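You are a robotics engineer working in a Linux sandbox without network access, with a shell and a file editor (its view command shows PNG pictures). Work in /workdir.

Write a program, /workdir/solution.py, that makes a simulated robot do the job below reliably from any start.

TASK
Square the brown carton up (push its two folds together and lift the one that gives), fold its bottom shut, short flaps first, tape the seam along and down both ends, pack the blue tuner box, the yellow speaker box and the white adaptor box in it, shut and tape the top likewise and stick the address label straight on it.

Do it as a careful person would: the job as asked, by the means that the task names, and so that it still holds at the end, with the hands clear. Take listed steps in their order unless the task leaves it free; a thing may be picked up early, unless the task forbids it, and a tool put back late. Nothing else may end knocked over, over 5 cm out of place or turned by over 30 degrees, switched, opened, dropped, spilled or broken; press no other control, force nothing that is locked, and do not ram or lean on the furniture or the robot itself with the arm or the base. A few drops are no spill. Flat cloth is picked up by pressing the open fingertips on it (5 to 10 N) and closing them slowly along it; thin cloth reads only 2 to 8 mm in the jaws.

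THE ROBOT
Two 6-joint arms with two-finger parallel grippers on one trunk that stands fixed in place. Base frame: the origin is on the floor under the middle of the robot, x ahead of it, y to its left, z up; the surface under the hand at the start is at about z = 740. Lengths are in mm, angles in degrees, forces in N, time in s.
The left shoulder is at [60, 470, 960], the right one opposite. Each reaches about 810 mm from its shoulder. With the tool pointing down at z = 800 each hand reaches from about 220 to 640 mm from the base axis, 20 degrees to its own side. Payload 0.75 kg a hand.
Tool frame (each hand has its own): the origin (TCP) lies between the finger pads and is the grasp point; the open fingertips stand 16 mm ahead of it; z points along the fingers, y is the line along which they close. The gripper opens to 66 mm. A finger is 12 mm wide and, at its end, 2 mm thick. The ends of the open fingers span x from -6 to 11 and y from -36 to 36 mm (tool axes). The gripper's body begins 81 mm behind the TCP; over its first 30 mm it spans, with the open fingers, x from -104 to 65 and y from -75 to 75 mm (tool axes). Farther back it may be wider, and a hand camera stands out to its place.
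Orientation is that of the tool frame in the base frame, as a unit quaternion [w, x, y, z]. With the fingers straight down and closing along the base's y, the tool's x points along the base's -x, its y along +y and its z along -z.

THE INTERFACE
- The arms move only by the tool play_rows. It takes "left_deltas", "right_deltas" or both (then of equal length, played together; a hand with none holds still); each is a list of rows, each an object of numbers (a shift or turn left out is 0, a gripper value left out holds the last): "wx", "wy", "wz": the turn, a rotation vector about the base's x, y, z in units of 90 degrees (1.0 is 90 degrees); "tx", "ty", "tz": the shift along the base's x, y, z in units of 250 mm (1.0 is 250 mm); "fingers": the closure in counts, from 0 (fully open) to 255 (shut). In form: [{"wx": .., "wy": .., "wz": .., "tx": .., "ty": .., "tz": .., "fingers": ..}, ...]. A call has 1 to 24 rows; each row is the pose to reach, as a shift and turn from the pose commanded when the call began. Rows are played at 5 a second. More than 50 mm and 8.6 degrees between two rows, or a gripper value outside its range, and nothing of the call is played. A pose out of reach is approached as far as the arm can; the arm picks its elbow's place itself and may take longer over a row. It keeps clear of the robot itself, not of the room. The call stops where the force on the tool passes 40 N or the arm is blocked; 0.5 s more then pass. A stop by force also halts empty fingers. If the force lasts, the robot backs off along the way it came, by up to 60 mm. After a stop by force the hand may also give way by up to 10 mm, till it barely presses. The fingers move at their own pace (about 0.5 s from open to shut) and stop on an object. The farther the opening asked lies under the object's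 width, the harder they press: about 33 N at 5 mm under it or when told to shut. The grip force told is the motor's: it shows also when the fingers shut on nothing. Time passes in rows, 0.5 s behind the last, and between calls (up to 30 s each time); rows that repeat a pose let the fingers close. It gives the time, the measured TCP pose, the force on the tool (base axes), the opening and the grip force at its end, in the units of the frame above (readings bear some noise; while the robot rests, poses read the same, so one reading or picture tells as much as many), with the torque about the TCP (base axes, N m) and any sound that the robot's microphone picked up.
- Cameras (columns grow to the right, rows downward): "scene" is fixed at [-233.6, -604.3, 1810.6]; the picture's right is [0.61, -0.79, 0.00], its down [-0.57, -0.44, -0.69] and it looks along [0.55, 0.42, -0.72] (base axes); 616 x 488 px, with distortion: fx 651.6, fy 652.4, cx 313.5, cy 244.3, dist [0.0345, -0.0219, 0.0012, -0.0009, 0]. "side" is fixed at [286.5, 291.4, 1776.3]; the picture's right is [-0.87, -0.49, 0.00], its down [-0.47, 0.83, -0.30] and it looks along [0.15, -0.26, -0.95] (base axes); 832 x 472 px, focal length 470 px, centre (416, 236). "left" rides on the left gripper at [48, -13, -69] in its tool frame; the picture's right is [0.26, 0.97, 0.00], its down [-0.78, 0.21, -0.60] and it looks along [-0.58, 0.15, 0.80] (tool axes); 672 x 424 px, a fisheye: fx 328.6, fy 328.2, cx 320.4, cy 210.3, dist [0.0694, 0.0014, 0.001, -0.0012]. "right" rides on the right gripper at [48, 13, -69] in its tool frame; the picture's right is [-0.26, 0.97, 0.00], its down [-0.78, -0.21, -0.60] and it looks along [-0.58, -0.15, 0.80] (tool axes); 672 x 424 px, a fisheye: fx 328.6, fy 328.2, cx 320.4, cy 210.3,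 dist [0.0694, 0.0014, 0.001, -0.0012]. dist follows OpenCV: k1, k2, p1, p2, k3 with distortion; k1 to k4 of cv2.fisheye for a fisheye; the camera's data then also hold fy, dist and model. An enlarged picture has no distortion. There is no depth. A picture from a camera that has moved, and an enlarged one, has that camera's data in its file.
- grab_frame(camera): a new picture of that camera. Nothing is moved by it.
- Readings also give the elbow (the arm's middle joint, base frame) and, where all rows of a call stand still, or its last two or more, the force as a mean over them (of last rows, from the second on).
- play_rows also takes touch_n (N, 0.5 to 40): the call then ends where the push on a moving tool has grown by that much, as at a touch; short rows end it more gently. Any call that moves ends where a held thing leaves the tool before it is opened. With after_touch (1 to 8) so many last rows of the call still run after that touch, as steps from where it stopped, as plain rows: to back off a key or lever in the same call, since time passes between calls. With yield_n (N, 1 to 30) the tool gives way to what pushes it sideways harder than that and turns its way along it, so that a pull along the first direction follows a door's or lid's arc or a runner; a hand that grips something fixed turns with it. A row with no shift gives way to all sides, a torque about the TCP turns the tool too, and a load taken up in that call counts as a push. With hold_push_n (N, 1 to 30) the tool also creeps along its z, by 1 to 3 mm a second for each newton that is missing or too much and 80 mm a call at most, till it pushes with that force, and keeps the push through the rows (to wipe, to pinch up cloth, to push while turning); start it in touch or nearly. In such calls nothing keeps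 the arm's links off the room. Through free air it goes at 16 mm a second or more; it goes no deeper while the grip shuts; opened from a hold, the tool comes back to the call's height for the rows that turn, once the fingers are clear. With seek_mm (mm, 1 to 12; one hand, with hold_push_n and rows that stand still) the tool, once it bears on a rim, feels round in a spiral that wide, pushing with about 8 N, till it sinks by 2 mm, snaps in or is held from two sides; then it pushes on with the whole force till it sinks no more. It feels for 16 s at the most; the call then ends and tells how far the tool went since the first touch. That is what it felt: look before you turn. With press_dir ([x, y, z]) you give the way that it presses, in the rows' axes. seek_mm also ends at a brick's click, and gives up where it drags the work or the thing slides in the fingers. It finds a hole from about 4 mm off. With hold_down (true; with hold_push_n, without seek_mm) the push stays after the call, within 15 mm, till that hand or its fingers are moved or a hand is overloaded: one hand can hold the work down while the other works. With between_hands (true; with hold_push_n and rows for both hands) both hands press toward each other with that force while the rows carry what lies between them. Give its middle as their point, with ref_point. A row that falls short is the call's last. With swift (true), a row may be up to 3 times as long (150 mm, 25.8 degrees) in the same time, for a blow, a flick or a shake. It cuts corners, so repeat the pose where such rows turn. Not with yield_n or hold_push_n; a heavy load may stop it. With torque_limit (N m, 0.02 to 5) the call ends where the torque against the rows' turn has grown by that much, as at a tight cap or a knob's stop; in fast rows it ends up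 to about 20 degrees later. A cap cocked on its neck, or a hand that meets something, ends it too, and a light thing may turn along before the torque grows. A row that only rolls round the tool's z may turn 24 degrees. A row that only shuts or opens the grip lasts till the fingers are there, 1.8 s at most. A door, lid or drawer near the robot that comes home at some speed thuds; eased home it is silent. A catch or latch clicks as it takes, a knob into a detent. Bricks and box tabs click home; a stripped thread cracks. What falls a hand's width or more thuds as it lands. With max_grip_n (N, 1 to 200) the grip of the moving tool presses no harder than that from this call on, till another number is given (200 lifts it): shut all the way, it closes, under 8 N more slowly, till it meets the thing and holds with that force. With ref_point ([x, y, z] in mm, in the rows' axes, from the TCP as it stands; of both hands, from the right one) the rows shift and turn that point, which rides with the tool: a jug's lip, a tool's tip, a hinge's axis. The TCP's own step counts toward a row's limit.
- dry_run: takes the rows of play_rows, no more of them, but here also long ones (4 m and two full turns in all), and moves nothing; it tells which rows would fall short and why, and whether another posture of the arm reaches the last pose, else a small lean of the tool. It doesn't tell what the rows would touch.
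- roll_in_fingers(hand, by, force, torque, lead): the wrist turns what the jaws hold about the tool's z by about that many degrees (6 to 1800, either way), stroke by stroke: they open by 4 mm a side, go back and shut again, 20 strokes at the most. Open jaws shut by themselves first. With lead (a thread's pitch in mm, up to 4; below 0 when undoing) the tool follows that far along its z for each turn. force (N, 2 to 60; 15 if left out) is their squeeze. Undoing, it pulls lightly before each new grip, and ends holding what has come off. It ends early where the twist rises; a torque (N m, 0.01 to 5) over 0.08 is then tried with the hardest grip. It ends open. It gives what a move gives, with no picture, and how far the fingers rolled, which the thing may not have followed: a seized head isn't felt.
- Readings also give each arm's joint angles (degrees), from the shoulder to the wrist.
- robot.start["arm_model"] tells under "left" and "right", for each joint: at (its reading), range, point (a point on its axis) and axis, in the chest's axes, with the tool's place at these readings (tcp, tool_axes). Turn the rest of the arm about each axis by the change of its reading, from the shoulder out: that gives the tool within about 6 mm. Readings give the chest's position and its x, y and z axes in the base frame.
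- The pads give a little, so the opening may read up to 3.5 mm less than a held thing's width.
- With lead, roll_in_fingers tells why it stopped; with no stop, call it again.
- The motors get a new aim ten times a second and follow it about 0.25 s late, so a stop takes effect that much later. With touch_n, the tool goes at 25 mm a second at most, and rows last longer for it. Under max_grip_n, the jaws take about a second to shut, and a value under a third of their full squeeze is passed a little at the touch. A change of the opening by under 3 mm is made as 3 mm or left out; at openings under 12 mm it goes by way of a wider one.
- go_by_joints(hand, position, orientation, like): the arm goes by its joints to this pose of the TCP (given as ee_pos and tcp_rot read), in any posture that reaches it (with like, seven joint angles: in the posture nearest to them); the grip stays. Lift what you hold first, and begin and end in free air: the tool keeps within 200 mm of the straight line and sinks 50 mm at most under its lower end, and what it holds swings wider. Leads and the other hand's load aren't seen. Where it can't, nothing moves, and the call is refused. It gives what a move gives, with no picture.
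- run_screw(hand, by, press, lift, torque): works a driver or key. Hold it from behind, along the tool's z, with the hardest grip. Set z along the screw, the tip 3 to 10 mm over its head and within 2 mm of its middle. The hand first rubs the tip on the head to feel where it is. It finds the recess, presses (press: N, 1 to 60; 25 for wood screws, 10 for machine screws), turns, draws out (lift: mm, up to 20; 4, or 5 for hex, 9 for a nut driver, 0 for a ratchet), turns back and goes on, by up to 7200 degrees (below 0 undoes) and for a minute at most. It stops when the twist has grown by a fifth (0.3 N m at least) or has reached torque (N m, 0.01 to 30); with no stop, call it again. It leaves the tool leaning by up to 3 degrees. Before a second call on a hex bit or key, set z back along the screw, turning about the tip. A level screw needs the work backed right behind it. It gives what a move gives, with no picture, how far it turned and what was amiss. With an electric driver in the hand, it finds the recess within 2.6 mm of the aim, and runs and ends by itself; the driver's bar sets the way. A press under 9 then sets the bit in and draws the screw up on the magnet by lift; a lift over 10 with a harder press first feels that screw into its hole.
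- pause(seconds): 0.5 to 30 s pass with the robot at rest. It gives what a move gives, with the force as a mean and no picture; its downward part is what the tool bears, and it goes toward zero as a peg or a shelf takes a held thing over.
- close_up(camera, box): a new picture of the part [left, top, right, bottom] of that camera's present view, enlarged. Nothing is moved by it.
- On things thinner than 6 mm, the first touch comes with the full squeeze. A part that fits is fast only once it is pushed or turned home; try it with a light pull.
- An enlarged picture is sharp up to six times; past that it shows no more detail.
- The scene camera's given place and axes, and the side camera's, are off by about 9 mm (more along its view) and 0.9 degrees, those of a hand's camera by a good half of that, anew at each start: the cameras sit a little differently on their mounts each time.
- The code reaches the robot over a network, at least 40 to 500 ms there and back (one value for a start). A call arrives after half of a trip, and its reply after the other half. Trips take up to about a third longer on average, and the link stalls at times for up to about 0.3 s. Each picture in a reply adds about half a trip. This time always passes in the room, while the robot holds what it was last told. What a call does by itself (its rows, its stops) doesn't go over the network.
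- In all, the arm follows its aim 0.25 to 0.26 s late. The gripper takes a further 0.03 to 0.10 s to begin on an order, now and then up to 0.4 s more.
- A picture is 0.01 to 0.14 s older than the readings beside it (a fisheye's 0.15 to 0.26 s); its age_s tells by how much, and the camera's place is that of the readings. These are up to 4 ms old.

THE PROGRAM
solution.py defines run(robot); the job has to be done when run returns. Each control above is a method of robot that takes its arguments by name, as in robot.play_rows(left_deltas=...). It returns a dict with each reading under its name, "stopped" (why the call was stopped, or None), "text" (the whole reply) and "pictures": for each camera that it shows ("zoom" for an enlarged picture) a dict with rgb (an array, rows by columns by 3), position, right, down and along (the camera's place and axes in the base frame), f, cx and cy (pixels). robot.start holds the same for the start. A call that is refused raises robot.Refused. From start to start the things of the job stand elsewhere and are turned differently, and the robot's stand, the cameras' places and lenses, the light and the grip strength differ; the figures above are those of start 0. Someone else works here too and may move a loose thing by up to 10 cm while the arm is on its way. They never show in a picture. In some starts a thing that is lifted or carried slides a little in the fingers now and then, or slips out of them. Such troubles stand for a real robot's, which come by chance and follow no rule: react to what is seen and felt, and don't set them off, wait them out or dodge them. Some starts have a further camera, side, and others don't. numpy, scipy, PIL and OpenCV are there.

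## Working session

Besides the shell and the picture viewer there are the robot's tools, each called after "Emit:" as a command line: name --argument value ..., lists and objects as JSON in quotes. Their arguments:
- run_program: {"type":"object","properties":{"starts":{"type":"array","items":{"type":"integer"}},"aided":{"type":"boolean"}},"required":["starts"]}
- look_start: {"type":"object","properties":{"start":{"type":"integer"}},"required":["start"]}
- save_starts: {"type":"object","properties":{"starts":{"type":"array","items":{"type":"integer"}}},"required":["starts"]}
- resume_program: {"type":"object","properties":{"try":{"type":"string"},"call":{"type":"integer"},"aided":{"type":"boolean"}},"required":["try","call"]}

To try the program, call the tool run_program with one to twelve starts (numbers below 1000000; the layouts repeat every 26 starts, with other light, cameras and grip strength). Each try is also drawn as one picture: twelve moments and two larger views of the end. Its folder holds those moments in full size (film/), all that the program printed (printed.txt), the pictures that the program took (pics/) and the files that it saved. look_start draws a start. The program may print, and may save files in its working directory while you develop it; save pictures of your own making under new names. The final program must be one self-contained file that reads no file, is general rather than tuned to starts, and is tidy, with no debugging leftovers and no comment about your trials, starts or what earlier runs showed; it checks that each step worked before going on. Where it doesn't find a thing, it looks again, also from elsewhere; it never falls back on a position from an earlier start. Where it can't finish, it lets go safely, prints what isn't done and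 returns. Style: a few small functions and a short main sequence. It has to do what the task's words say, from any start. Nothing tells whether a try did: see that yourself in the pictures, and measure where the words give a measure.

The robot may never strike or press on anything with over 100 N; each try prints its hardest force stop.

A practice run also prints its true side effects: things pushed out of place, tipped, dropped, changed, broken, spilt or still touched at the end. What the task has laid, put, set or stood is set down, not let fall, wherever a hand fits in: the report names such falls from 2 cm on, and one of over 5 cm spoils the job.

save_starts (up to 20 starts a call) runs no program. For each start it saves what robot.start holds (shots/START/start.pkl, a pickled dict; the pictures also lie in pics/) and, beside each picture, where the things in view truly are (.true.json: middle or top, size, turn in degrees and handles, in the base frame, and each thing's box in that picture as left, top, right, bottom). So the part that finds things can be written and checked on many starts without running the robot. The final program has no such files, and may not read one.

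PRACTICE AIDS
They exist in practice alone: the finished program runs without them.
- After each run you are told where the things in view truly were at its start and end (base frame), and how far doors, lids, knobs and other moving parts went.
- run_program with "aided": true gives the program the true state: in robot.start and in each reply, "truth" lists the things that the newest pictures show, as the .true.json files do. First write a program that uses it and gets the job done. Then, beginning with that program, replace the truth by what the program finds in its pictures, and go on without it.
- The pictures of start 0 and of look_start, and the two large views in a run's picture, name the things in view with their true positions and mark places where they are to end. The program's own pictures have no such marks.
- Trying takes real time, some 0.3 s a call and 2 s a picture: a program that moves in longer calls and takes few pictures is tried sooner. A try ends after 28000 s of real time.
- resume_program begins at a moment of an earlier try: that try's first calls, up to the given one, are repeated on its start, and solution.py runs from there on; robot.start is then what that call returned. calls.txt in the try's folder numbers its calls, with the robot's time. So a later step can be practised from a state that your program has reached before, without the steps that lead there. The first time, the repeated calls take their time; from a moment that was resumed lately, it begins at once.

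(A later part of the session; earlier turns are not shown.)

```bash
cd /workdir/dev && cat dbg.py f1.py f2.py rec.py mk.sh sh.sh
```

```text
def truth_line(b):
    t = b.truth; s = []
    c = t.get('brown carton')
    if c: s.append('C %s yaw %s tilt %s' % (c['centre'], c['yaw'], c['tilt']))
    for n, v in t.items():
        if 'now' in v: s.append("%s=%.1f" % (''.join(w[0] for w in n.split()[2:]), v['now']))
    b.say("   TRUTH", ' '.join(s))

def peek(b, cam='scene', p=None, mm=260):
    pic = b.robot.start['pictures'].get(cam)
    if p is None: b.shot(cam)
    else: b.shot(cam, around(pic, p, mm))
    truth_line(b)

def tool(tip, z, y=None, x=None, ahead=17):
    R = aim(z, y, x)
    return pose(np.asarray(tip, float) - ahead * R[:, 2], R)

import pickle, os, traceback
def keep(b, name, **extra):
    """State for resume_program."""
    b.say('KEEP', name, 'call', b.calls)
    pickle.dump(({k: getattr(b, k) for k in ('q', 'drag', 'cmd', 'bias', 'mount', 'calls', 'truth')}, extra, {k: v for k, v in b.last.items() if k != 'pictures'}), open(name + '.pkl', 'wb'))

def restore(b, path):
    state, extra, b.last = pickle.load(open(path, 'rb'))
    for k, v in state.items(): setattr(b, k, v)
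    return extra

def slim(v):
    return {k: x for k, x in v.items() if k not in ('smooth', 'chroma', 'clear')}

SCENE = {}
def cams(run='009_start7'):
    import json
    for c in ('scene', 'side'):
        d = json.load(open(f'/workdir/runs/{run}/pics/000_{c}.json'))
        d = {k: (np.array(v) if isinstance(v, list) else v) for k, v in d.items()}
        d['rgb'] = cv2.imread(f'/workdir/runs/{run}/pics/000_{c}.png'); SCENE[c] = d

def peek(b, cam='scene', p=None, mm=260):
    if p is None: b.shot(cam)
    else: b.shot(cam, around(SCENE.get(cam) or b.robot.start['pictures'][cam], p, mm))
    truth_line(b)
cosd = lambda a: np.cos(np.radians(a))
sind = lambda a: np.sin(np.radians(a))
def gunline(b, h='right'):
    g = b.truth.get('red tape gun'); T = b.at(h)
    if g: b.say('   GUN', g['centre'], 'yaw', g['yaw'], 'tilt', g['tilt'], g['size'], 'in tool: centre', put(np.linalg.inv(T), g['centre']), 'handle', put(np.linalg.inv(T), g['handles'][0]))
    b.say('   OTHER', [t for n, t in b.truth.items() if 'tape' in n and 'gun' not in n])
def gun_at(K, p, beta, go=-X):
    back = go * cosd(beta) + Z * sind(beta); z = np.cross(Z, go); x = -back
    return pose(p, np.column_stack([x, np.cross(z, x), z])) @ np.linalg.inv(K)
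def droop(d, c):
    return pose(c, np.column_stack([[-cosd(d), 0, sind(d)], Y, [-sind(d), 0, -cosd(d)]])) @ pose([142.5, -51.5, 1])
NAMES = ('front', 'left', 'back', 'right')
def true_carton(b, guess=None):
    """C, wall, bottom, top from the truth; angles not in view keep their last values."""
    t = b.truth; s = b.__dict__.setdefault('ts', dict(wall=2.0, bottom=[0] * 4, top=[0] * 4))
    for n in ('left', 'right', 'back'):
        w = t.get('brown carton %s wall' % n)
        if w: s['wall'] = w['now'] if n != 'back' else 180 - w['now']
    seen = ''
    for e in ('bottom', 'top'):
        for i, n in enumerate(NAMES):
            f = t.get('brown carton %s %s flap' % (n, e))
            if f: s[e][i] = f['now']
            seen += ' %s%.0f' % ('' if i else e[0] + ':', f['now']) if f else ' %s-' % ('' if i else e[0] + ':')
    M = carton(s['wall'], s['bottom'], s['top']).mean(1); A, B = [], []
    for i, n in enumerate(NAMES):
        for k, name in enumerate(('brown carton %s wall' % n if i else 'brown carton', 'brown carton %s bottom flap' % n, 'brown carton %s top flap' % n)):
            if name in t: A.append(M[3 * i + k]); B.append(t[name]['centre'])
    if len(A) < 4: b.say('   TRUE too few', seen); return None, s
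    A, B = np.array(A), np.array(B); R = Rot.align_vectors(B - B.mean(0), A - A.mean(0))[0].as_matrix()
    C = pose(B.mean(0) - R @ A.mean(0), R)
    b.say('   TRUE mid', put(C, M[::3].mean(0)).round(), 'x', (100 * R[:, 0]).round(), 'y', (100 * R[:, 1]).round(), 'wall %.1f' % s['wall'], seen, 'res %.1f' % np.abs(put(C, A) - B).max())
    return C, s

def watch(b, p=(420, 0, 860), mm=260, cam='scene'):
    b.shot(cam, around(SCENE.get(cam) or b.robot.start['pictures'][cam], p, mm))
    return true_carton(b)

def panel(i, wall=90.0, end=-1, angle=0.0):
    """Frame of a flap in the carton's frame: origin mid-hinge, x out along the flap, z toward its inner face."""
    lean = 170 * np.array([0, -np.cos(np.radians(wall)), np.sin(np.radians(wall))])
    ring = [np.array([0, -120., -85]), np.array([0, 120., -85])]; ring += [ring[1] + lean, ring[0] + lean]
    a, c = ring[i], ring[(i + 1) % 4]; inward = np.cross(X, unit(c - a))
    d = end * X * cosd(angle) + inward * sind(angle); n = inward * cosd(angle) - end * X * sind(angle)
    return pose((a + c) / 2 - 2 * inward + end * (50.7, 46.7)[i % 2] * X, np.column_stack([d, np.cross(n, d), n]))
def show_ik(h, poses, q=None):
    q = np.array([0, 0, 0, 0, 60, 0.]) if q is None else q
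    for T in poses:
        n = ik(h, T, q); print('  ik', T[:3, 3].round(), (100 * T[:3, 2]).round(), n if n is None else n.round())
        q = q if n is None else n
def stood(p, yaw=0.0):
    """Carton frame, bottom up, y along +Y."""
    return pose([p[0], p[1], TABLE + 137.2], rz(yaw) @ np.column_stack([-Z, Y, X]))
def poke(C, i, a, r, tilt, off=2.0, end=-1, yaw=0):
    F = C @ panel(i, 90, end, a); inward = rz(yaw) @ C[:3, :3] @ panel(i, 90, end, 0)[:3, 2]
    return tool(put(F, [r, 0, -off]), -Z * cosd(tilt) + inward * sind(tilt), x=inward)
def up(T, d): return pose([0, 0, d]) @ T
def back(T, d): return T @ pose([0, 0, -d])
def goto(b, h, poses, **k):
    q = posture(h, poses, b.q[h])
    if q is None: show_ik(h, poses); raise ValueError('no posture')
    return b.move(**{h: q}, free=1, **k)
def gun_grip(d, gx=-50):
    """Roller frame in the tool, flipped grip."""
    K = droop(d, [0, 0, 0]); pivot = put(K @ np.linalg.inv(pose([142.5, -51.5, 1])), [gx, -17, -4])
    return pose([0, 0, 0], rz(180)) @ pose([0, 0, 5] - pivot) @ K
def gunline(b, h='right'):
    g = b.truth.get('red tape gun'); I = np.linalg.inv(b.at(h))
    if g:
        c, k = put(I, g['centre']), put(I, g['handles'][0]); d = c - k
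        b.say('   GUN', g['centre'], 'yaw', g['yaw'], 'tilt', g['tilt'], 'in tool', c, k, 'droop %.1f twist %.1f' % (np.degrees(np.arctan2(d[2], d[0])), np.degrees(np.arctan2(-d[1], np.hypot(d[0], d[2]))) - 10.3))
    o = [t for n, t in b.truth.items() if 'tape' in n and 'gun' not in n]
    if o: b.say('   OTHER', o)
def gun_true(b, h='right'):
    """Roller frame in the tool from the truth (flipped grip)."""
    g = b.truth['red tape gun']; I = np.linalg.inv(b.at(h))
    c, k = put(I, g['centre']), put(I, g['handles'][0]); d = c - k
    return pose(c, rz(180) @ droop(np.degrees(np.arctan2(d[2], d[0])), [0, 0, 0])[:3, :3]) @ pose([142.5, -51.5, 1])
def names(b):
    b.say('   NAMES', [n for n in b.truth if 'brown carton' not in n])
def gun_true(b, h='right', twist=True):
    """Roller frame in the tool from the truth (flipped grip)."""
    g = b.truth['red tape gun']; I = np.linalg.inv(b.at(h))
    c, k = put(I, g['centre']), put(I, g['handles'][0]); d = unit(c - k)
    Rm = lambda x: rz(180 + x[1]) @ droop(x[0], [0, 0, 0])[:3, :3]
    x = least_squares(lambda x: Rm(x) @ unit([93.5, 17, 0]) - d, [0, 0]).x
    b.dt = x
    return pose(c, Rm(x)) @ pose([142.5, -51.5, 1])
def roller(b, C, top=52.7):
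    if 'red tape gun' not in b.truth: return
    T = b.at('right') @ gun_true(b); p = put(np.linalg.inv(C), T[:3, 3]); hd = -C[:3, :3].T @ T[:3, 0]; s = np.sign(C[2, 0])
    b.say('   ROLLER y %.0f up %.0f side %.0f beta %.0f droop %.1f twist %.1f' % (p[1], s * p[0] - top, p[2], np.degrees(np.arctan2(s * hd[0], hd[1])), *b.dt), [t for n, t in b.truth.items() if 'tape' in n and 'gun' not in n] or '')
def cam_at(b, h, eye, at, down=-Z):
    """Tool pose that puts the hand's camera at eye looking at a point."""
    z = unit(np.asarray(at, float) - eye); return pose(eye, aim(z, y=down)) @ np.linalg.inv(b.mount[h])
FAKE_OK = 'fake' not in os.getcwd()
def quarter(b, C, xp, zc, lean, s, to):
    go = C[:3, 1]; P0 = put(C, [xp, 0, zc]); body = put(C, carton(90, [90] * 4)).reshape(-1, 3) - P0
    def held(a, lift, t):
        R = turn(go, -a); z = TABLE - (body @ R.T)[:, 2].min() + lift
        return pose([*(P0[:2] + t * (np.array(to) - P0[:2])), z], R) @ pose(-P0)
    L = lambda M, d=0: M @ C @ tool([xp, 124 + d + 6 * abs(sind(lean)), zc], [sind(lean), -cosd(lean), 0], y=[0, 0, s])
    R = lambda M, d=0: tool(put(M @ C, [xp, -124 - d - 1, zc]), go * cosd(12) - Z * sind(12), x=-Z)
    Ms = [held(0, 14, 0)] + [held(0, 14, 1)] + [held(a, 14, 1) for a in (22, 45, 60, 75, 90)]; I, E = np.eye(4), held(90, 1, 1)
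    b.move(left=posture('left', [up(L(I, 20), 70), L(I, 20)] + [L(M) for M in Ms], b.q['left']), right=posture('right', [up(R(I, 20), 70), R(I, 20)] + [R(M) for M in Ms], b.q['right']), lf=0, rf=255, free=1)
    b.move(left=L(I, 16), right=R(I, 16), mm=15, free=1)
    b.move(left=L(I), right=R(I), mm=4, lp=-14 * go, rp=14 * go)
    b.move(left=[L(M) for M in Ms[:4]], right=[R(M) for M in Ms[:4]], mm=6, deg=4); watch(b)
    b.move(left=[L(M) for M in Ms[4:]], right=[R(M) for M in Ms[4:]], mm=6, deg=4); watch(b)
    b.move(left=L(E), right=R(E), mm=4)
    b.move(left=L(E, 15), right=R(E, 15), mm=5, lp=0 * Y, rp=0 * Y)
    b.move(left=up(L(E, 18), 70), right=up(R(E, 18), 70), mm=20, free=1)
    c, _ = watch(b)
    return c if FAKE_OK and c is not None else held(90, 0, 1) @ C

def upright(p, yaw): return pose([p[0], p[1], TABLE + 52.7], rz(yaw) @ np.column_stack([-Z, Y, X]))
OVER = pose([0, 0, 0], ry(180))
def boxes(b, W):
    for n in ('blue tuner box', 'yellow speaker box', 'white adaptor box'):
        t = b.truth.get(n)
        if t and t['centre'][1] < 230: p = put(np.linalg.inv(W), t['centre']); b.say('   BOX', n[:5], 'up %.0f y %.0f z %.0f' % (44.7 - p[0], p[1], p[2]), 'yaw', t['yaw'], 'tilt', t['tilt'])
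def work(b, W, cam='scene'):
    c, s = watch(b, W[:3, 3] + 50 * Z, 230, cam); W = c @ OVER if FAKE_OK and c is not None else W
    boxes(b, W); return W

def take_gun(b, N):
    H = lambda z: pose(put(N, [-50, -17, z]), N[:3, :3] @ rz(-9) @ aim(-Z, -Y))
    goto(b, 'right', [H(200), H(0)], rf=60)
    b.move(right=H(80), free=1); b.move(right=H(-4), mm=20, free=1); b.move(right=H(-4), free=1)
    b.move(right=[H(-4)] * 4, rf=255); b.load['right'] = 0.37
    b.move(right=H(30), mm=8); b.move(right=H(100), mm=12); b.move(right=H(300), mm=16)
    A = lambda e: np.array([10, -30, 120, 0, -e, 0.])
    b.move(right=A(-75), deg=5, free=1)
    b.move(right=A(55), deg=4); b.move(right=A(20), deg=4)
    b.shot('scene', around(SCENE['scene'], put(b.at('right'), [40, 0, 0]), 200)); gunline(b)
    return gun_true(b) if FAKE_OK and 'red tape gun' in b.truth else gun_grip(-8)

def tape(b, W, K):
    go, side = W[:3, 1], W[:3, 2]; top = put(W, [-52.7, 0, 0])
    def G(y, z, be, tw=0):
        T = gun_at(K, top + go * y + Z * z, be, go); return pose(T[:3, 3], turn(side, tw) @ T[:3, :3])
    def look():
        c, s = watch(b, top, 230); roller(b, W, -52.7) if 0 else None
        if 'red tape gun' in b.truth:
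            p = put(np.linalg.inv(W), (b.at('right') @ gun_true(b))[:3, 3]); b.say('   ROLLER y %.0f up %.0f side %.0f droop %.1f twist %.1f' % (p[1], -p[0] - 52.7, p[2], *b.dt))
    goto(b, 'right', [G(-175, 80, 90), G(-155, -45, 94), G(0, 12, 90), G(134, 2, 40), G(132, -46, 40, -14)], deg=4); look()
    if FAKE_OK and 'red tape gun' in b.truth: K = gun_true(b)
    b.tip['right'] = K[:3, 3]
    b.move(right=[G(-165, -30, 94), G(-150, -45, 94)], mm=10, deg=4, free=1)
    b.move(right=[G(-138, -45, 94, 3)], rp=4 * go, mm=6); b.move(right=[G(-138, -45, 94, 15)], rp=5.5 * go, deg=4); look()
    b.move(right=G(-138, -2, 94, 20), rp=6 * go + 2 * Z, mm=6); look()
    b.move(right=G(-138, -2, 92, 2), rp=1.5 * go + 2 * Z, deg=4)
    b.move(right=[G(-135, 12, 90), G(-126, 22, 90)], rp=2 * go + 2 * Z, mm=4); look()
    b.move(right=[G(-119, 18, 90), G(-114, 12.5, 90)], rp=2 * go - 3 * Z, mm=4); b.move(right=[G(-95, 12.5, 90)], rp=2 * go - 9 * Z, mm=5)
    b.move(right=G(-10, 12.5, 90), mm=10); look()
    hold = lambda z, y=70: tool(top + go * y + Z * z, -Z * cosd(43) - go * sind(43), x=go)
    lean = unit(side + 0.45 * go)
    pin = lambda z: tool(top + side * 64 + go * 20 + Z * z, -Z * cosd(55) - lean * sind(55), x=lean)
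    b.move(left=[hold(15), hold(40, 110)], mm=12, lp=0 * Z); b.move(left=pin(40), lf=255, free=1); b.move(left=pin(0), mm=8, lp=-14 * Z)
    b.move(right=[G(90, 12.5, 90), G(115, 12.5, 86)], mm=8); look()
    b.move(right=[G(126, 14, 82), G(138, 10, 76)], rp=2 * go, mm=4)
    b.move(right=[G(138, 6, 55), G(134, 2, 40)], rp=0 * Z, mm=6, deg=4)
    b.move(right=[G(132, 4, 38, -11)], rp=-5.5 * go, deg=2); look(); b.move(right=G(132, -32, 38, -17), rp=-6 * go, mm=6); look()
    b.move(right=[G(132, -34, 48, -14), G(134, -36, 58, -12)], mm=6, deg=2); look()
    b.move(right=G(138, -38, 52), rp=0 * Z, deg=3)
    b.move(right=G(160, -38, 50), mm=8); b.move(left=pin(30), mm=10, lp=0 * Z); b.move(left=PARK, lf=0, free=1)
    T = b.want('right'); w = put(T, [0, 0, -199.8]); U = lambda a: pose(w, turn(np.cross(side, Z), a)) @ pose(-w) @ T
    b.move(right=up(T, 85), mm=12); w = w + 85 * Z; T = up(T, 85)
    b.move(right=[U(30)], deg=4); b.tip['right'] = 17 * Z
    A = lambda e: np.array([10, -30, 120, 0, -e, 0.])
    b.move(right=A(20), mm=25); b.move(right=A(-75), deg=5)

def lay_gun(b, N):
    R = N[:3, :3]; tip = put(N, [153, -17, -29])
    H = lambda a, z=0: pose(tip + R @ ry(a) @ [-203, 0, 25] + Z * z, R @ rz(-6) @ aim(-Z, -Y))
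    goto(b, 'right', [H(48, 120), H(48), H(0)], mm=25)
    b.move(right=H(48, 30), mm=15, free=1)
    b.move(right=[H(48), H(40), H(30), H(20), H(10), H(0)], mm=8)
    b.move(right=[H(0)] * 3, rf=60); b.load['right'] = 0; b.move(right=H(0, 200), mm=20)
import pickle
class Recorder:
    """Dev only: keeps every call and reply (pictures are in pics/)."""
    def __init__(self, robot):
        self.r, self.start, self.Refused, self.log, self.pics = robot, robot.start, robot.Refused, [], 0
        self.log.append(('start', {}, self.slim(robot.start)))
    def slim(self, r):
        return dict(r, pictures={c: {k: v for k, v in p.items() if k != 'rgb'} for c, p in r.get('pictures', {}).items()})
    def __getattr__(self, name):
        def call(**kw):
            try: r = getattr(self.r, name)(**kw)
            except self.Refused as e:
                self.log.append((name, kw, {'refused': str(e)})); raise
            self.log.append((name, kw, self.slim(r))); self.pics += len(r.get('pictures', {}))
            return r
        return call
    def save(self): pickle.dump(self.log, open('calls.pkl', 'wb'))
#!/bin/bash
# usage: mk.sh exp.py  -> concatenates the library files and the experiment into solution.py
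cd /workdir/dev; cat "$@" | grep -v '^from \(core\|kin\|bot\|arm\|see\|steps\) import' > ../solution.py
#!/bin/bash
# short log + montage of the last N pictures of the last run
cd /workdir; r=$(ls -t runs | head -1); echo $r
sed 's/ q \[[^]]*\]//; s/  */ /g; s/\[ /[/g; s/\. / /g; s/\.\]/]/g' runs/$r/log.txt | grep -v "${3:-NOTHING}" | cut -c1-${4:-130} | tail -${2:-60}; tail -4 runs/$r/printed.txt
[ "${1:-8}" -gt 0 ] && python3 dev/mont.py ${r} $(ls runs/$r/pics | grep png | tail -${1:-8} | sed 's/.png//') -c 4 -s ${S:-0.55}
```

```bash
cd /workdir/dev && for f in e34 e8 e11 e13 e14 e16; do echo "#### $f"; cat $f.py; done
```

```text
#### e34
def run(robot):
    b = Bot(robot); C = restore(b, '/workdir/runs/009_start7/cal.pkl')['C']; cams()
    def tipc(p, t, s, flat):
        z = V(0, -s * sind(t), -cosd(t)); inward = V(0, -s * cosd(t), sind(t))
        R = aim(z, y=V(0, 1, 0)) if flat else aim(z, x=-inward)
        return pose(p - (2 if flat else 5) * inward - 17 * z, R)
    first = True
    for name, tl, fl, tr, fr, e in (('', 0, 1, 0, 1, 0), ('y25-v', 26, 1, 0, 1, 6), ('x30-v', 30, 0, 0, 1, 6), ('y25-y25', 26, 1, 26, 1, 10), ('x30-y25', 30, 0, 26, 1, 10)):
        G = C @ pose([0, 0, -89]); R = C[:3, :3]
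        P = lambda *p: put(G, p); V = lambda *v: R @ np.array(v, float)
        L = lambda d, z: tipc(P(0, 118 + d, z + (4 if fl else 12) * sind(tl)), tl, 1, fl)
        Rr = lambda d, z: tipc(P(0, -288 - d, z + e), tr, -1, fr)
        if first:
            b.move(left=L(14, 60), lf=255, free=1); b.move(left=L(14, 15), mm=15, free=1); b.move(left=L(12, 0), mm=5); b.move(left=L(-42, 0), mm=6); b.move(left=L(-32, 60))
            C = C @ pose([0, -42, 0]); first = False; continue
        b.move(left=posture('left', [L(12, 60), L(0, 0)], b.q['left']), right=posture('right', [Rr(12, 60), Rr(0, 0)], b.q['right']), lf=255, rf=255, free=1)
        b.move(left=L(12, 15), right=Rr(12, 15), mm=15, free=1); b.move(left=L(10, 0), right=Rr(10, 0), mm=5, lp=-6 * Z)
        go = V(0, 1, 0); tips = lambda: np.linalg.norm(put(b.at('left'), [0, 0, 17]) - put(b.at('right'), [0, 0, 17]))
        b.move(left=L(0, 0), right=Rr(0, 0), mm=3, lp=-10 * go - 6 * Z, rp=10 * go); d0 = tips()
        b.say('   TEST tips', put(b.at('left'), [0, 0, 17]), put(b.at('right'), [0, 0, 17]), d0)
        b.move(left=L(0, 0), right=Rr(-1, 28), mm=4); watch(b, P(0, -80, 30), 280)
        for f in (14, 18, 22, 26, 30, 34):
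            ok = b.move(left=[L(0, 0)] * 3, right=[Rr(-1, 28)] * 3, lp=-f * go - 6 * Z, rp=f * go); b.say('   TEST', name, f, 'closer %.1f' % (d0 - tips()))
            if not ok or d0 - tips() > 7 and FAKE_OK: break
        watch(b, P(0, -80, 30), 280)
        b.move(left=[L(0, 0)] * 3, right=[Rr(-1, 28)] * 3, lp=-8 * go, rp=8 * go)
        b.move(left=L(0, 0), right=Rr(0, 2), mm=4); b.move(left=L(10, 0), right=Rr(10, 2), mm=4, lp=0 * go, rp=0 * go)
        b.move(left=L(14, 60), right=Rr(14, 60), mm=15)
        c, s = watch(b, P(0, -80, 30), 280); C = c if FAKE_OK and c is not None else C
#### e8
def run(robot):
    b = Bot(robot); restore(b, '/workdir/runs/013_start7/half.pkl'); cams()
    G = level([407, 18, 740], -4); R = G[:3, :3]
    P = lambda *p: put(G, p); V = lambda *v: R @ np.array(v, float)
    L = lambda y, z, a=25: tool(P(0, y, z), V(0, -sind(a), -cosd(a)), x=V(0, 1, -1))
    def Rr(t, r=158, off=10, a=None):
        a = a or 25 + 0.45 * t
        return tool(P(0, -120 - r * cosd(t) - off * sind(t), 4 + r * sind(t) - off * cosd(t)), V(0, sind(a), -cosd(a)), x=V(0, 1, 1))
    def see(): peek(b, 'scene', P(0, -60, 60), 300)
    b.move(left=L(120, -2, 30), right=Rr(33, 168, 6, 25), mm=8); see()
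    b.move(left=L(126, -2, 30), right=[Rr(40, 165), Rr(50)], mm=10); see()
    b.move(right=[Rr(40), Rr(30), Rr(20)], mm=10); see()
    b.move(right=[Rr(t) for t in (30, 40, 50, 60, 70, 80, 90)], mm=15); see()
    b.move(right=[Rr(t) for t in (80, 70, 60, 50)], mm=15); see()
    b.move(left=L(126, -2, 35), right=[Rr(t) for t in (60, 70, 80, 90, 100)], mm=15); see()
    b.move(right=[Rr(t) for t in (90, 80, 70, 60)], mm=15); see()
    keep(b, 'half')
#### e11
def run(robot):
    b = Bot(robot); restore(b, '/workdir/runs/014_start7/half.pkl'); cams()
    C, s = true_carton(b); R = C[:3, :3]; V = lambda *v: R @ np.array(v, float)
    F = C @ panel(2, s['wall'])
    P = lambda d, up=0: tool(put(F, [86.5 - d, 0, 0]) + V(0, 76, up - 12), -Z, y=X)
    b.move(left=pose([380, 330, 1000], aim(-Z, Y)), right=pose([330, -280, 1020], b.want('right')[:3, :3]), rf=255, free=1)
    b.move(right=posture('right', [P(-25, 80), P(-25), P(85)], b.q['right']), free=1)
    b.move(right=P(-25), free=1); b.move(right=P(80), mm=12); b.move(right=[P(65), P(55, 80)], mm=20)
    C, s = watch(b)
    if C[0, 3] < 440: C = pose([85, 0, 0]) @ C
    R = C[:3, :3]; F = C @ panel(2, s['wall']); P = 27; W = 20
    z = V(cosd(W) * cosd(P), sind(W) * cosd(P), -sind(P))
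    n = V(sind(P), 0, cosd(P))
    T = lambda d: tool(put(F, [86.5 - 28, 0, 0]) + V(0, 70, 18) - d * z, z, y=-n)
    def held(a, lift, dx):
        pivot = put(C, [137, 0, -89]); M = pose(pivot + [dx, 0, lift]) @ pose([0, 0, 0], turn(R[:, 1], a)) @ pose(-pivot)
        return M @ T(0)
    b.move(right=posture('right', [pose([0, 0, 60]) @ T(50), T(50), T(0), held(0, 40, 0), held(45, 50, -150), held(70, 30, -220)], b.q['right']), rf=0, free=1)
    b.move(right=T(50), free=1)
    b.move(right=T(0), mm=15); watch(b)
    b.move(right=[T(0)] * 3, rf=255); watch(b)
    b.move(right=held(0, 60, 0), mm=12); watch(b)
    b.move(right=[held(20, 60, -50), held(45, 60, -150)], mm=20); watch(b)
    b.move(right=[held(65, 60, -220)], mm=20); watch(b)
    keep(b, 'hang')
#### e13
def stood(p, yaw=0.0):
    """Carton frame, bottom up, y along +Y."""
    return pose([p[0], p[1], TABLE + 137.2], rz(yaw) @ np.column_stack([-Z, Y, X]))
def run(robot):
    b = Bot(robot); restore(b, '/workdir/runs/023_start7/hang.pkl'); cams()
    C, s = true_carton(b); K = np.linalg.inv(C) @ b.want('right')
    G = stood([420, 40])
    b.move(right=pose([0, 0, 20]) @ G @ K, mm=15); b.move(right=G @ K, mm=6); C, s = watch(b)
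    b.move(right=[G @ K] * 3, rf=100)
    T = b.want('right'); b.move(right=pose(T[:3, 3] - 50 * T[:3, 2], T[:3, :3]), mm=15); C, s = watch(b)
    keep(b, "stand"); C = C if gap(C, G)[0] < 30 else G
    def grip(C, wall, i, up=0):
        side = 1 if i == 0 else -1
        F = C @ panel(i, wall); y = C[:3, 1]
        return tool(put(F, [86.5 - 25, 0, 0]) + side * 80 * y + up * Z, -Z * cosd(35) - side * y * sind(35), x=-side * y)
    w0 = s['wall']
    def both(w, up=0):
        M = C @ pose([0, 85 * (cosd(w) - cosd(w0)), -85 * (sind(w) - sind(w0))]) 
        return dict(left=grip(M, w, 0, up), right=grip(M, w, 2, up))
    a = both(w0, 60)
    b.move(**{h: posture(h, [a[h]] + [both(w)[h] for w in (w0, 90, 150)], b.q[h]) for h in SIDE}, lf=100, rf=100, free=1)
    b.move(**a, free=1)
    b.move(**both(w0), mm=15); watch(b)
    b.move(**{h: [T] * 3 for h, T in both(w0).items()}, lf=255, rf=255); watch(b)
    for ws in ((45, 60, 75, 90), (105, 120), (135, 145)):
        b.move(**{h: [both(w, 5)[h] for w in ws] for h in SIDE}, mm=10); watch(b)
    keep(b, 'over', C=C, w0=w0)
    b.move(**{h: [both(w, 5)[h] for w in (135, 120, 105, 90)] for h in SIDE}, mm=10); b.move(**both(90), mm=5); watch(b)
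    keep(b, 'square', C=C, w0=w0)
    b.move(**{h: [T] * 3 for h, T in both(90).items()}, lf=0, rf=0); watch(b)
    b.move(**both(90, 70), mm=15); watch(b)
    keep(b, 'free')
#### e14
def poke(C, i, a, r, tilt, off=2.0, end=-1):
    F = C @ panel(i, 90, end, a); inward = C[:3, :3] @ panel(i, 90, end, 0)[:3, 2]
    return tool(put(F, [r, 0, -off]), -Z * cosd(tilt) + inward * sind(tilt), x=inward)
def run(robot):
    b = Bot(robot); restore(b, '/workdir/runs/024_start7/free.pkl'); cams()
    C, s = true_carton(b)
    def both(*ps, **k): return dict(left=[poke(C, 1, *p, **k) for p in ps], right=[poke(C, 3, *p, **k) for p in ps])
    b.move(**both((0, 130, 35), off=30), lf=255, rf=255, free=1)
    b.move(**both((0, 65, 35), off=25), free=1)
    b.move(**both((0, 65, 35), (20, 65, 35), (45, 65, 35)), mm=10); watch(b)
    b.move(**both((70, 62, 30), (100, 60, 25)), mm=10); watch(b)
    b.move(**both((70, 62, 30), (45, 65, 35), (10, 65, 35)), mm=10); watch(b)
    b.move(**both((45, 65, 35), (70, 62, 30), (100, 60, 25), (125, 60, 18)), mm=10); watch(b)
    b.move(**both((100, 60, 25), (70, 62, 30), (45, 65, 35), (25, 65, 35)), mm=10); watch(b)
    b.move(**both((45, 65, 35), (70, 62, 30), (100, 60, 25), (125, 60, 18), (145, 62, 10)), mm=10); watch(b)
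    b.move(**both((125, 60, 18), (100, 60, 25), (70, 62, 30), (45, 65, 35), (25, 120, 35)), mm=10); watch(b)
    robot.pause(seconds=20); b.calls += 1; watch(b)
    keep(b, 'short', C=C)
#### e16
def run(robot):
    b = Bot(robot); restore(b, '/workdir/runs/025_start7/short.pkl'); cams()
    C, s = true_carton(b); G = stood([410, 0], 48)
    def nip(i, d): return tool(put(C @ panel(i), [-d, 0, 0]) + 6 * C[:3, 2], -Z * cosd(12) + C[:3, 2] * sind(12), x=-C[:3, 2])
    b.move(left=up(b.want('left'), 30), right=up(b.want('right'), 30), lf=0, rf=0, free=1)
    b.move(left=nip(1, -100), right=nip(3, -100), free=1)
    b.move(left=nip(1, -40), right=nip(3, -40), free=1)
    b.move(left=nip(1, 30), right=nip(3, 30), mm=10); watch(b)
    for f in (150, 200, 216):
        b.move(left=[nip(1, 30)] * 2, right=[nip(3, 30)] * 2, lf=f, rf=f); watch(b)
    b.move(left=[nip(1, 30)] * 3, right=[nip(3, 30)] * 3, lf=0, rf=0)
    b.move(left=nip(1, -100), right=nip(3, -100), mm=15); C, s = watch(b)
    keep(b, 'nipped')
    grip = lambda C: tool(put(C @ panel(0), [86.5 - 25, 0, 0]), -Z * cosd(25) + C[:3, 1] * sind(25), x=C[:3, 1])
    b.move(left=pose([380, 300, 1080], b.want('left')[:3, :3]), right=up(b.want('right'), 40), rf=100, free=1)
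    goto(b, 'right', [up(grip(C), 60), grip(C), grip(G)])
    b.move(right=grip(C), mm=15); b.move(right=[grip(C)] * 3, rf=255)
    b.move(right=[up(grip(C), 12)] + [up(grip(blend(C, G, t)), 12) for t in (.33, .66, 1)], mm=12, deg=4); b.move(right=grip(G), mm=5)
    b.move(right=[grip(G)] * 3, rf=100); b.move(right=up(grip(G), 70), mm=15)
    C, s = watch(b); C = C if gap(C, G)[0] < 25 and gap(C, G)[1] < 15 else G
    def both(*ps, **k): return dict(left=[poke(C, 2, *p, yaw=50, **k) for p in ps], right=[poke(C, 0, *p, yaw=40, **k) for p in ps])
    for h in SIDE: goto(b, h, both((0, 130, 40), (0, 65, 40), (90, 60, 40), off=30)[h], lf=255, rf=255)
    b.move(**both((0, 65, 40), off=25), free=1)
    b.move(**both((0, 65, 40), (20, 65, 40)), mm=8); watch(b)
    b.move(**both((45, 65, 40)), mm=8); watch(b)
    b.move(**both((70, 62, 40), (90, 60, 40)), mm=8); watch(b)
    b.move(**both((100, 60, 40)), mm=8); watch(b)
    b.move(**both((70, 62, 40), (45, 65, 40), (25, 120, 40)), mm=10); C2, s = watch(b); C = C2 if gap(C2, C)[0] < 25 and gap(C2, C)[1] < 15 else C
    keep(b, 'long', C=C)
    N = level([421, -473, 777], -5); R = N[:3, :3]
    H = lambda z: pose(put(N, [-50, -17, z]), R @ rz(-9) @ aim(-Z, -Y))
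    go = C[:3, 1]
    hold = lambda z: tool(put(C, [-52.7 - z, 85, 0]), -Z * cosd(43) - go * sind(43), x=go)
    b.move(left=up(b.want('left'), 30), right=pose([380, -330, 1050], b.want('right')[:3, :3]), lf=0, rf=60, free=1)
    goto(b, 'left', [hold(100), hold(0)])
    b.move(left=hold(0), mm=8); watch(b)
    keep(b, 'held', C=C)
```

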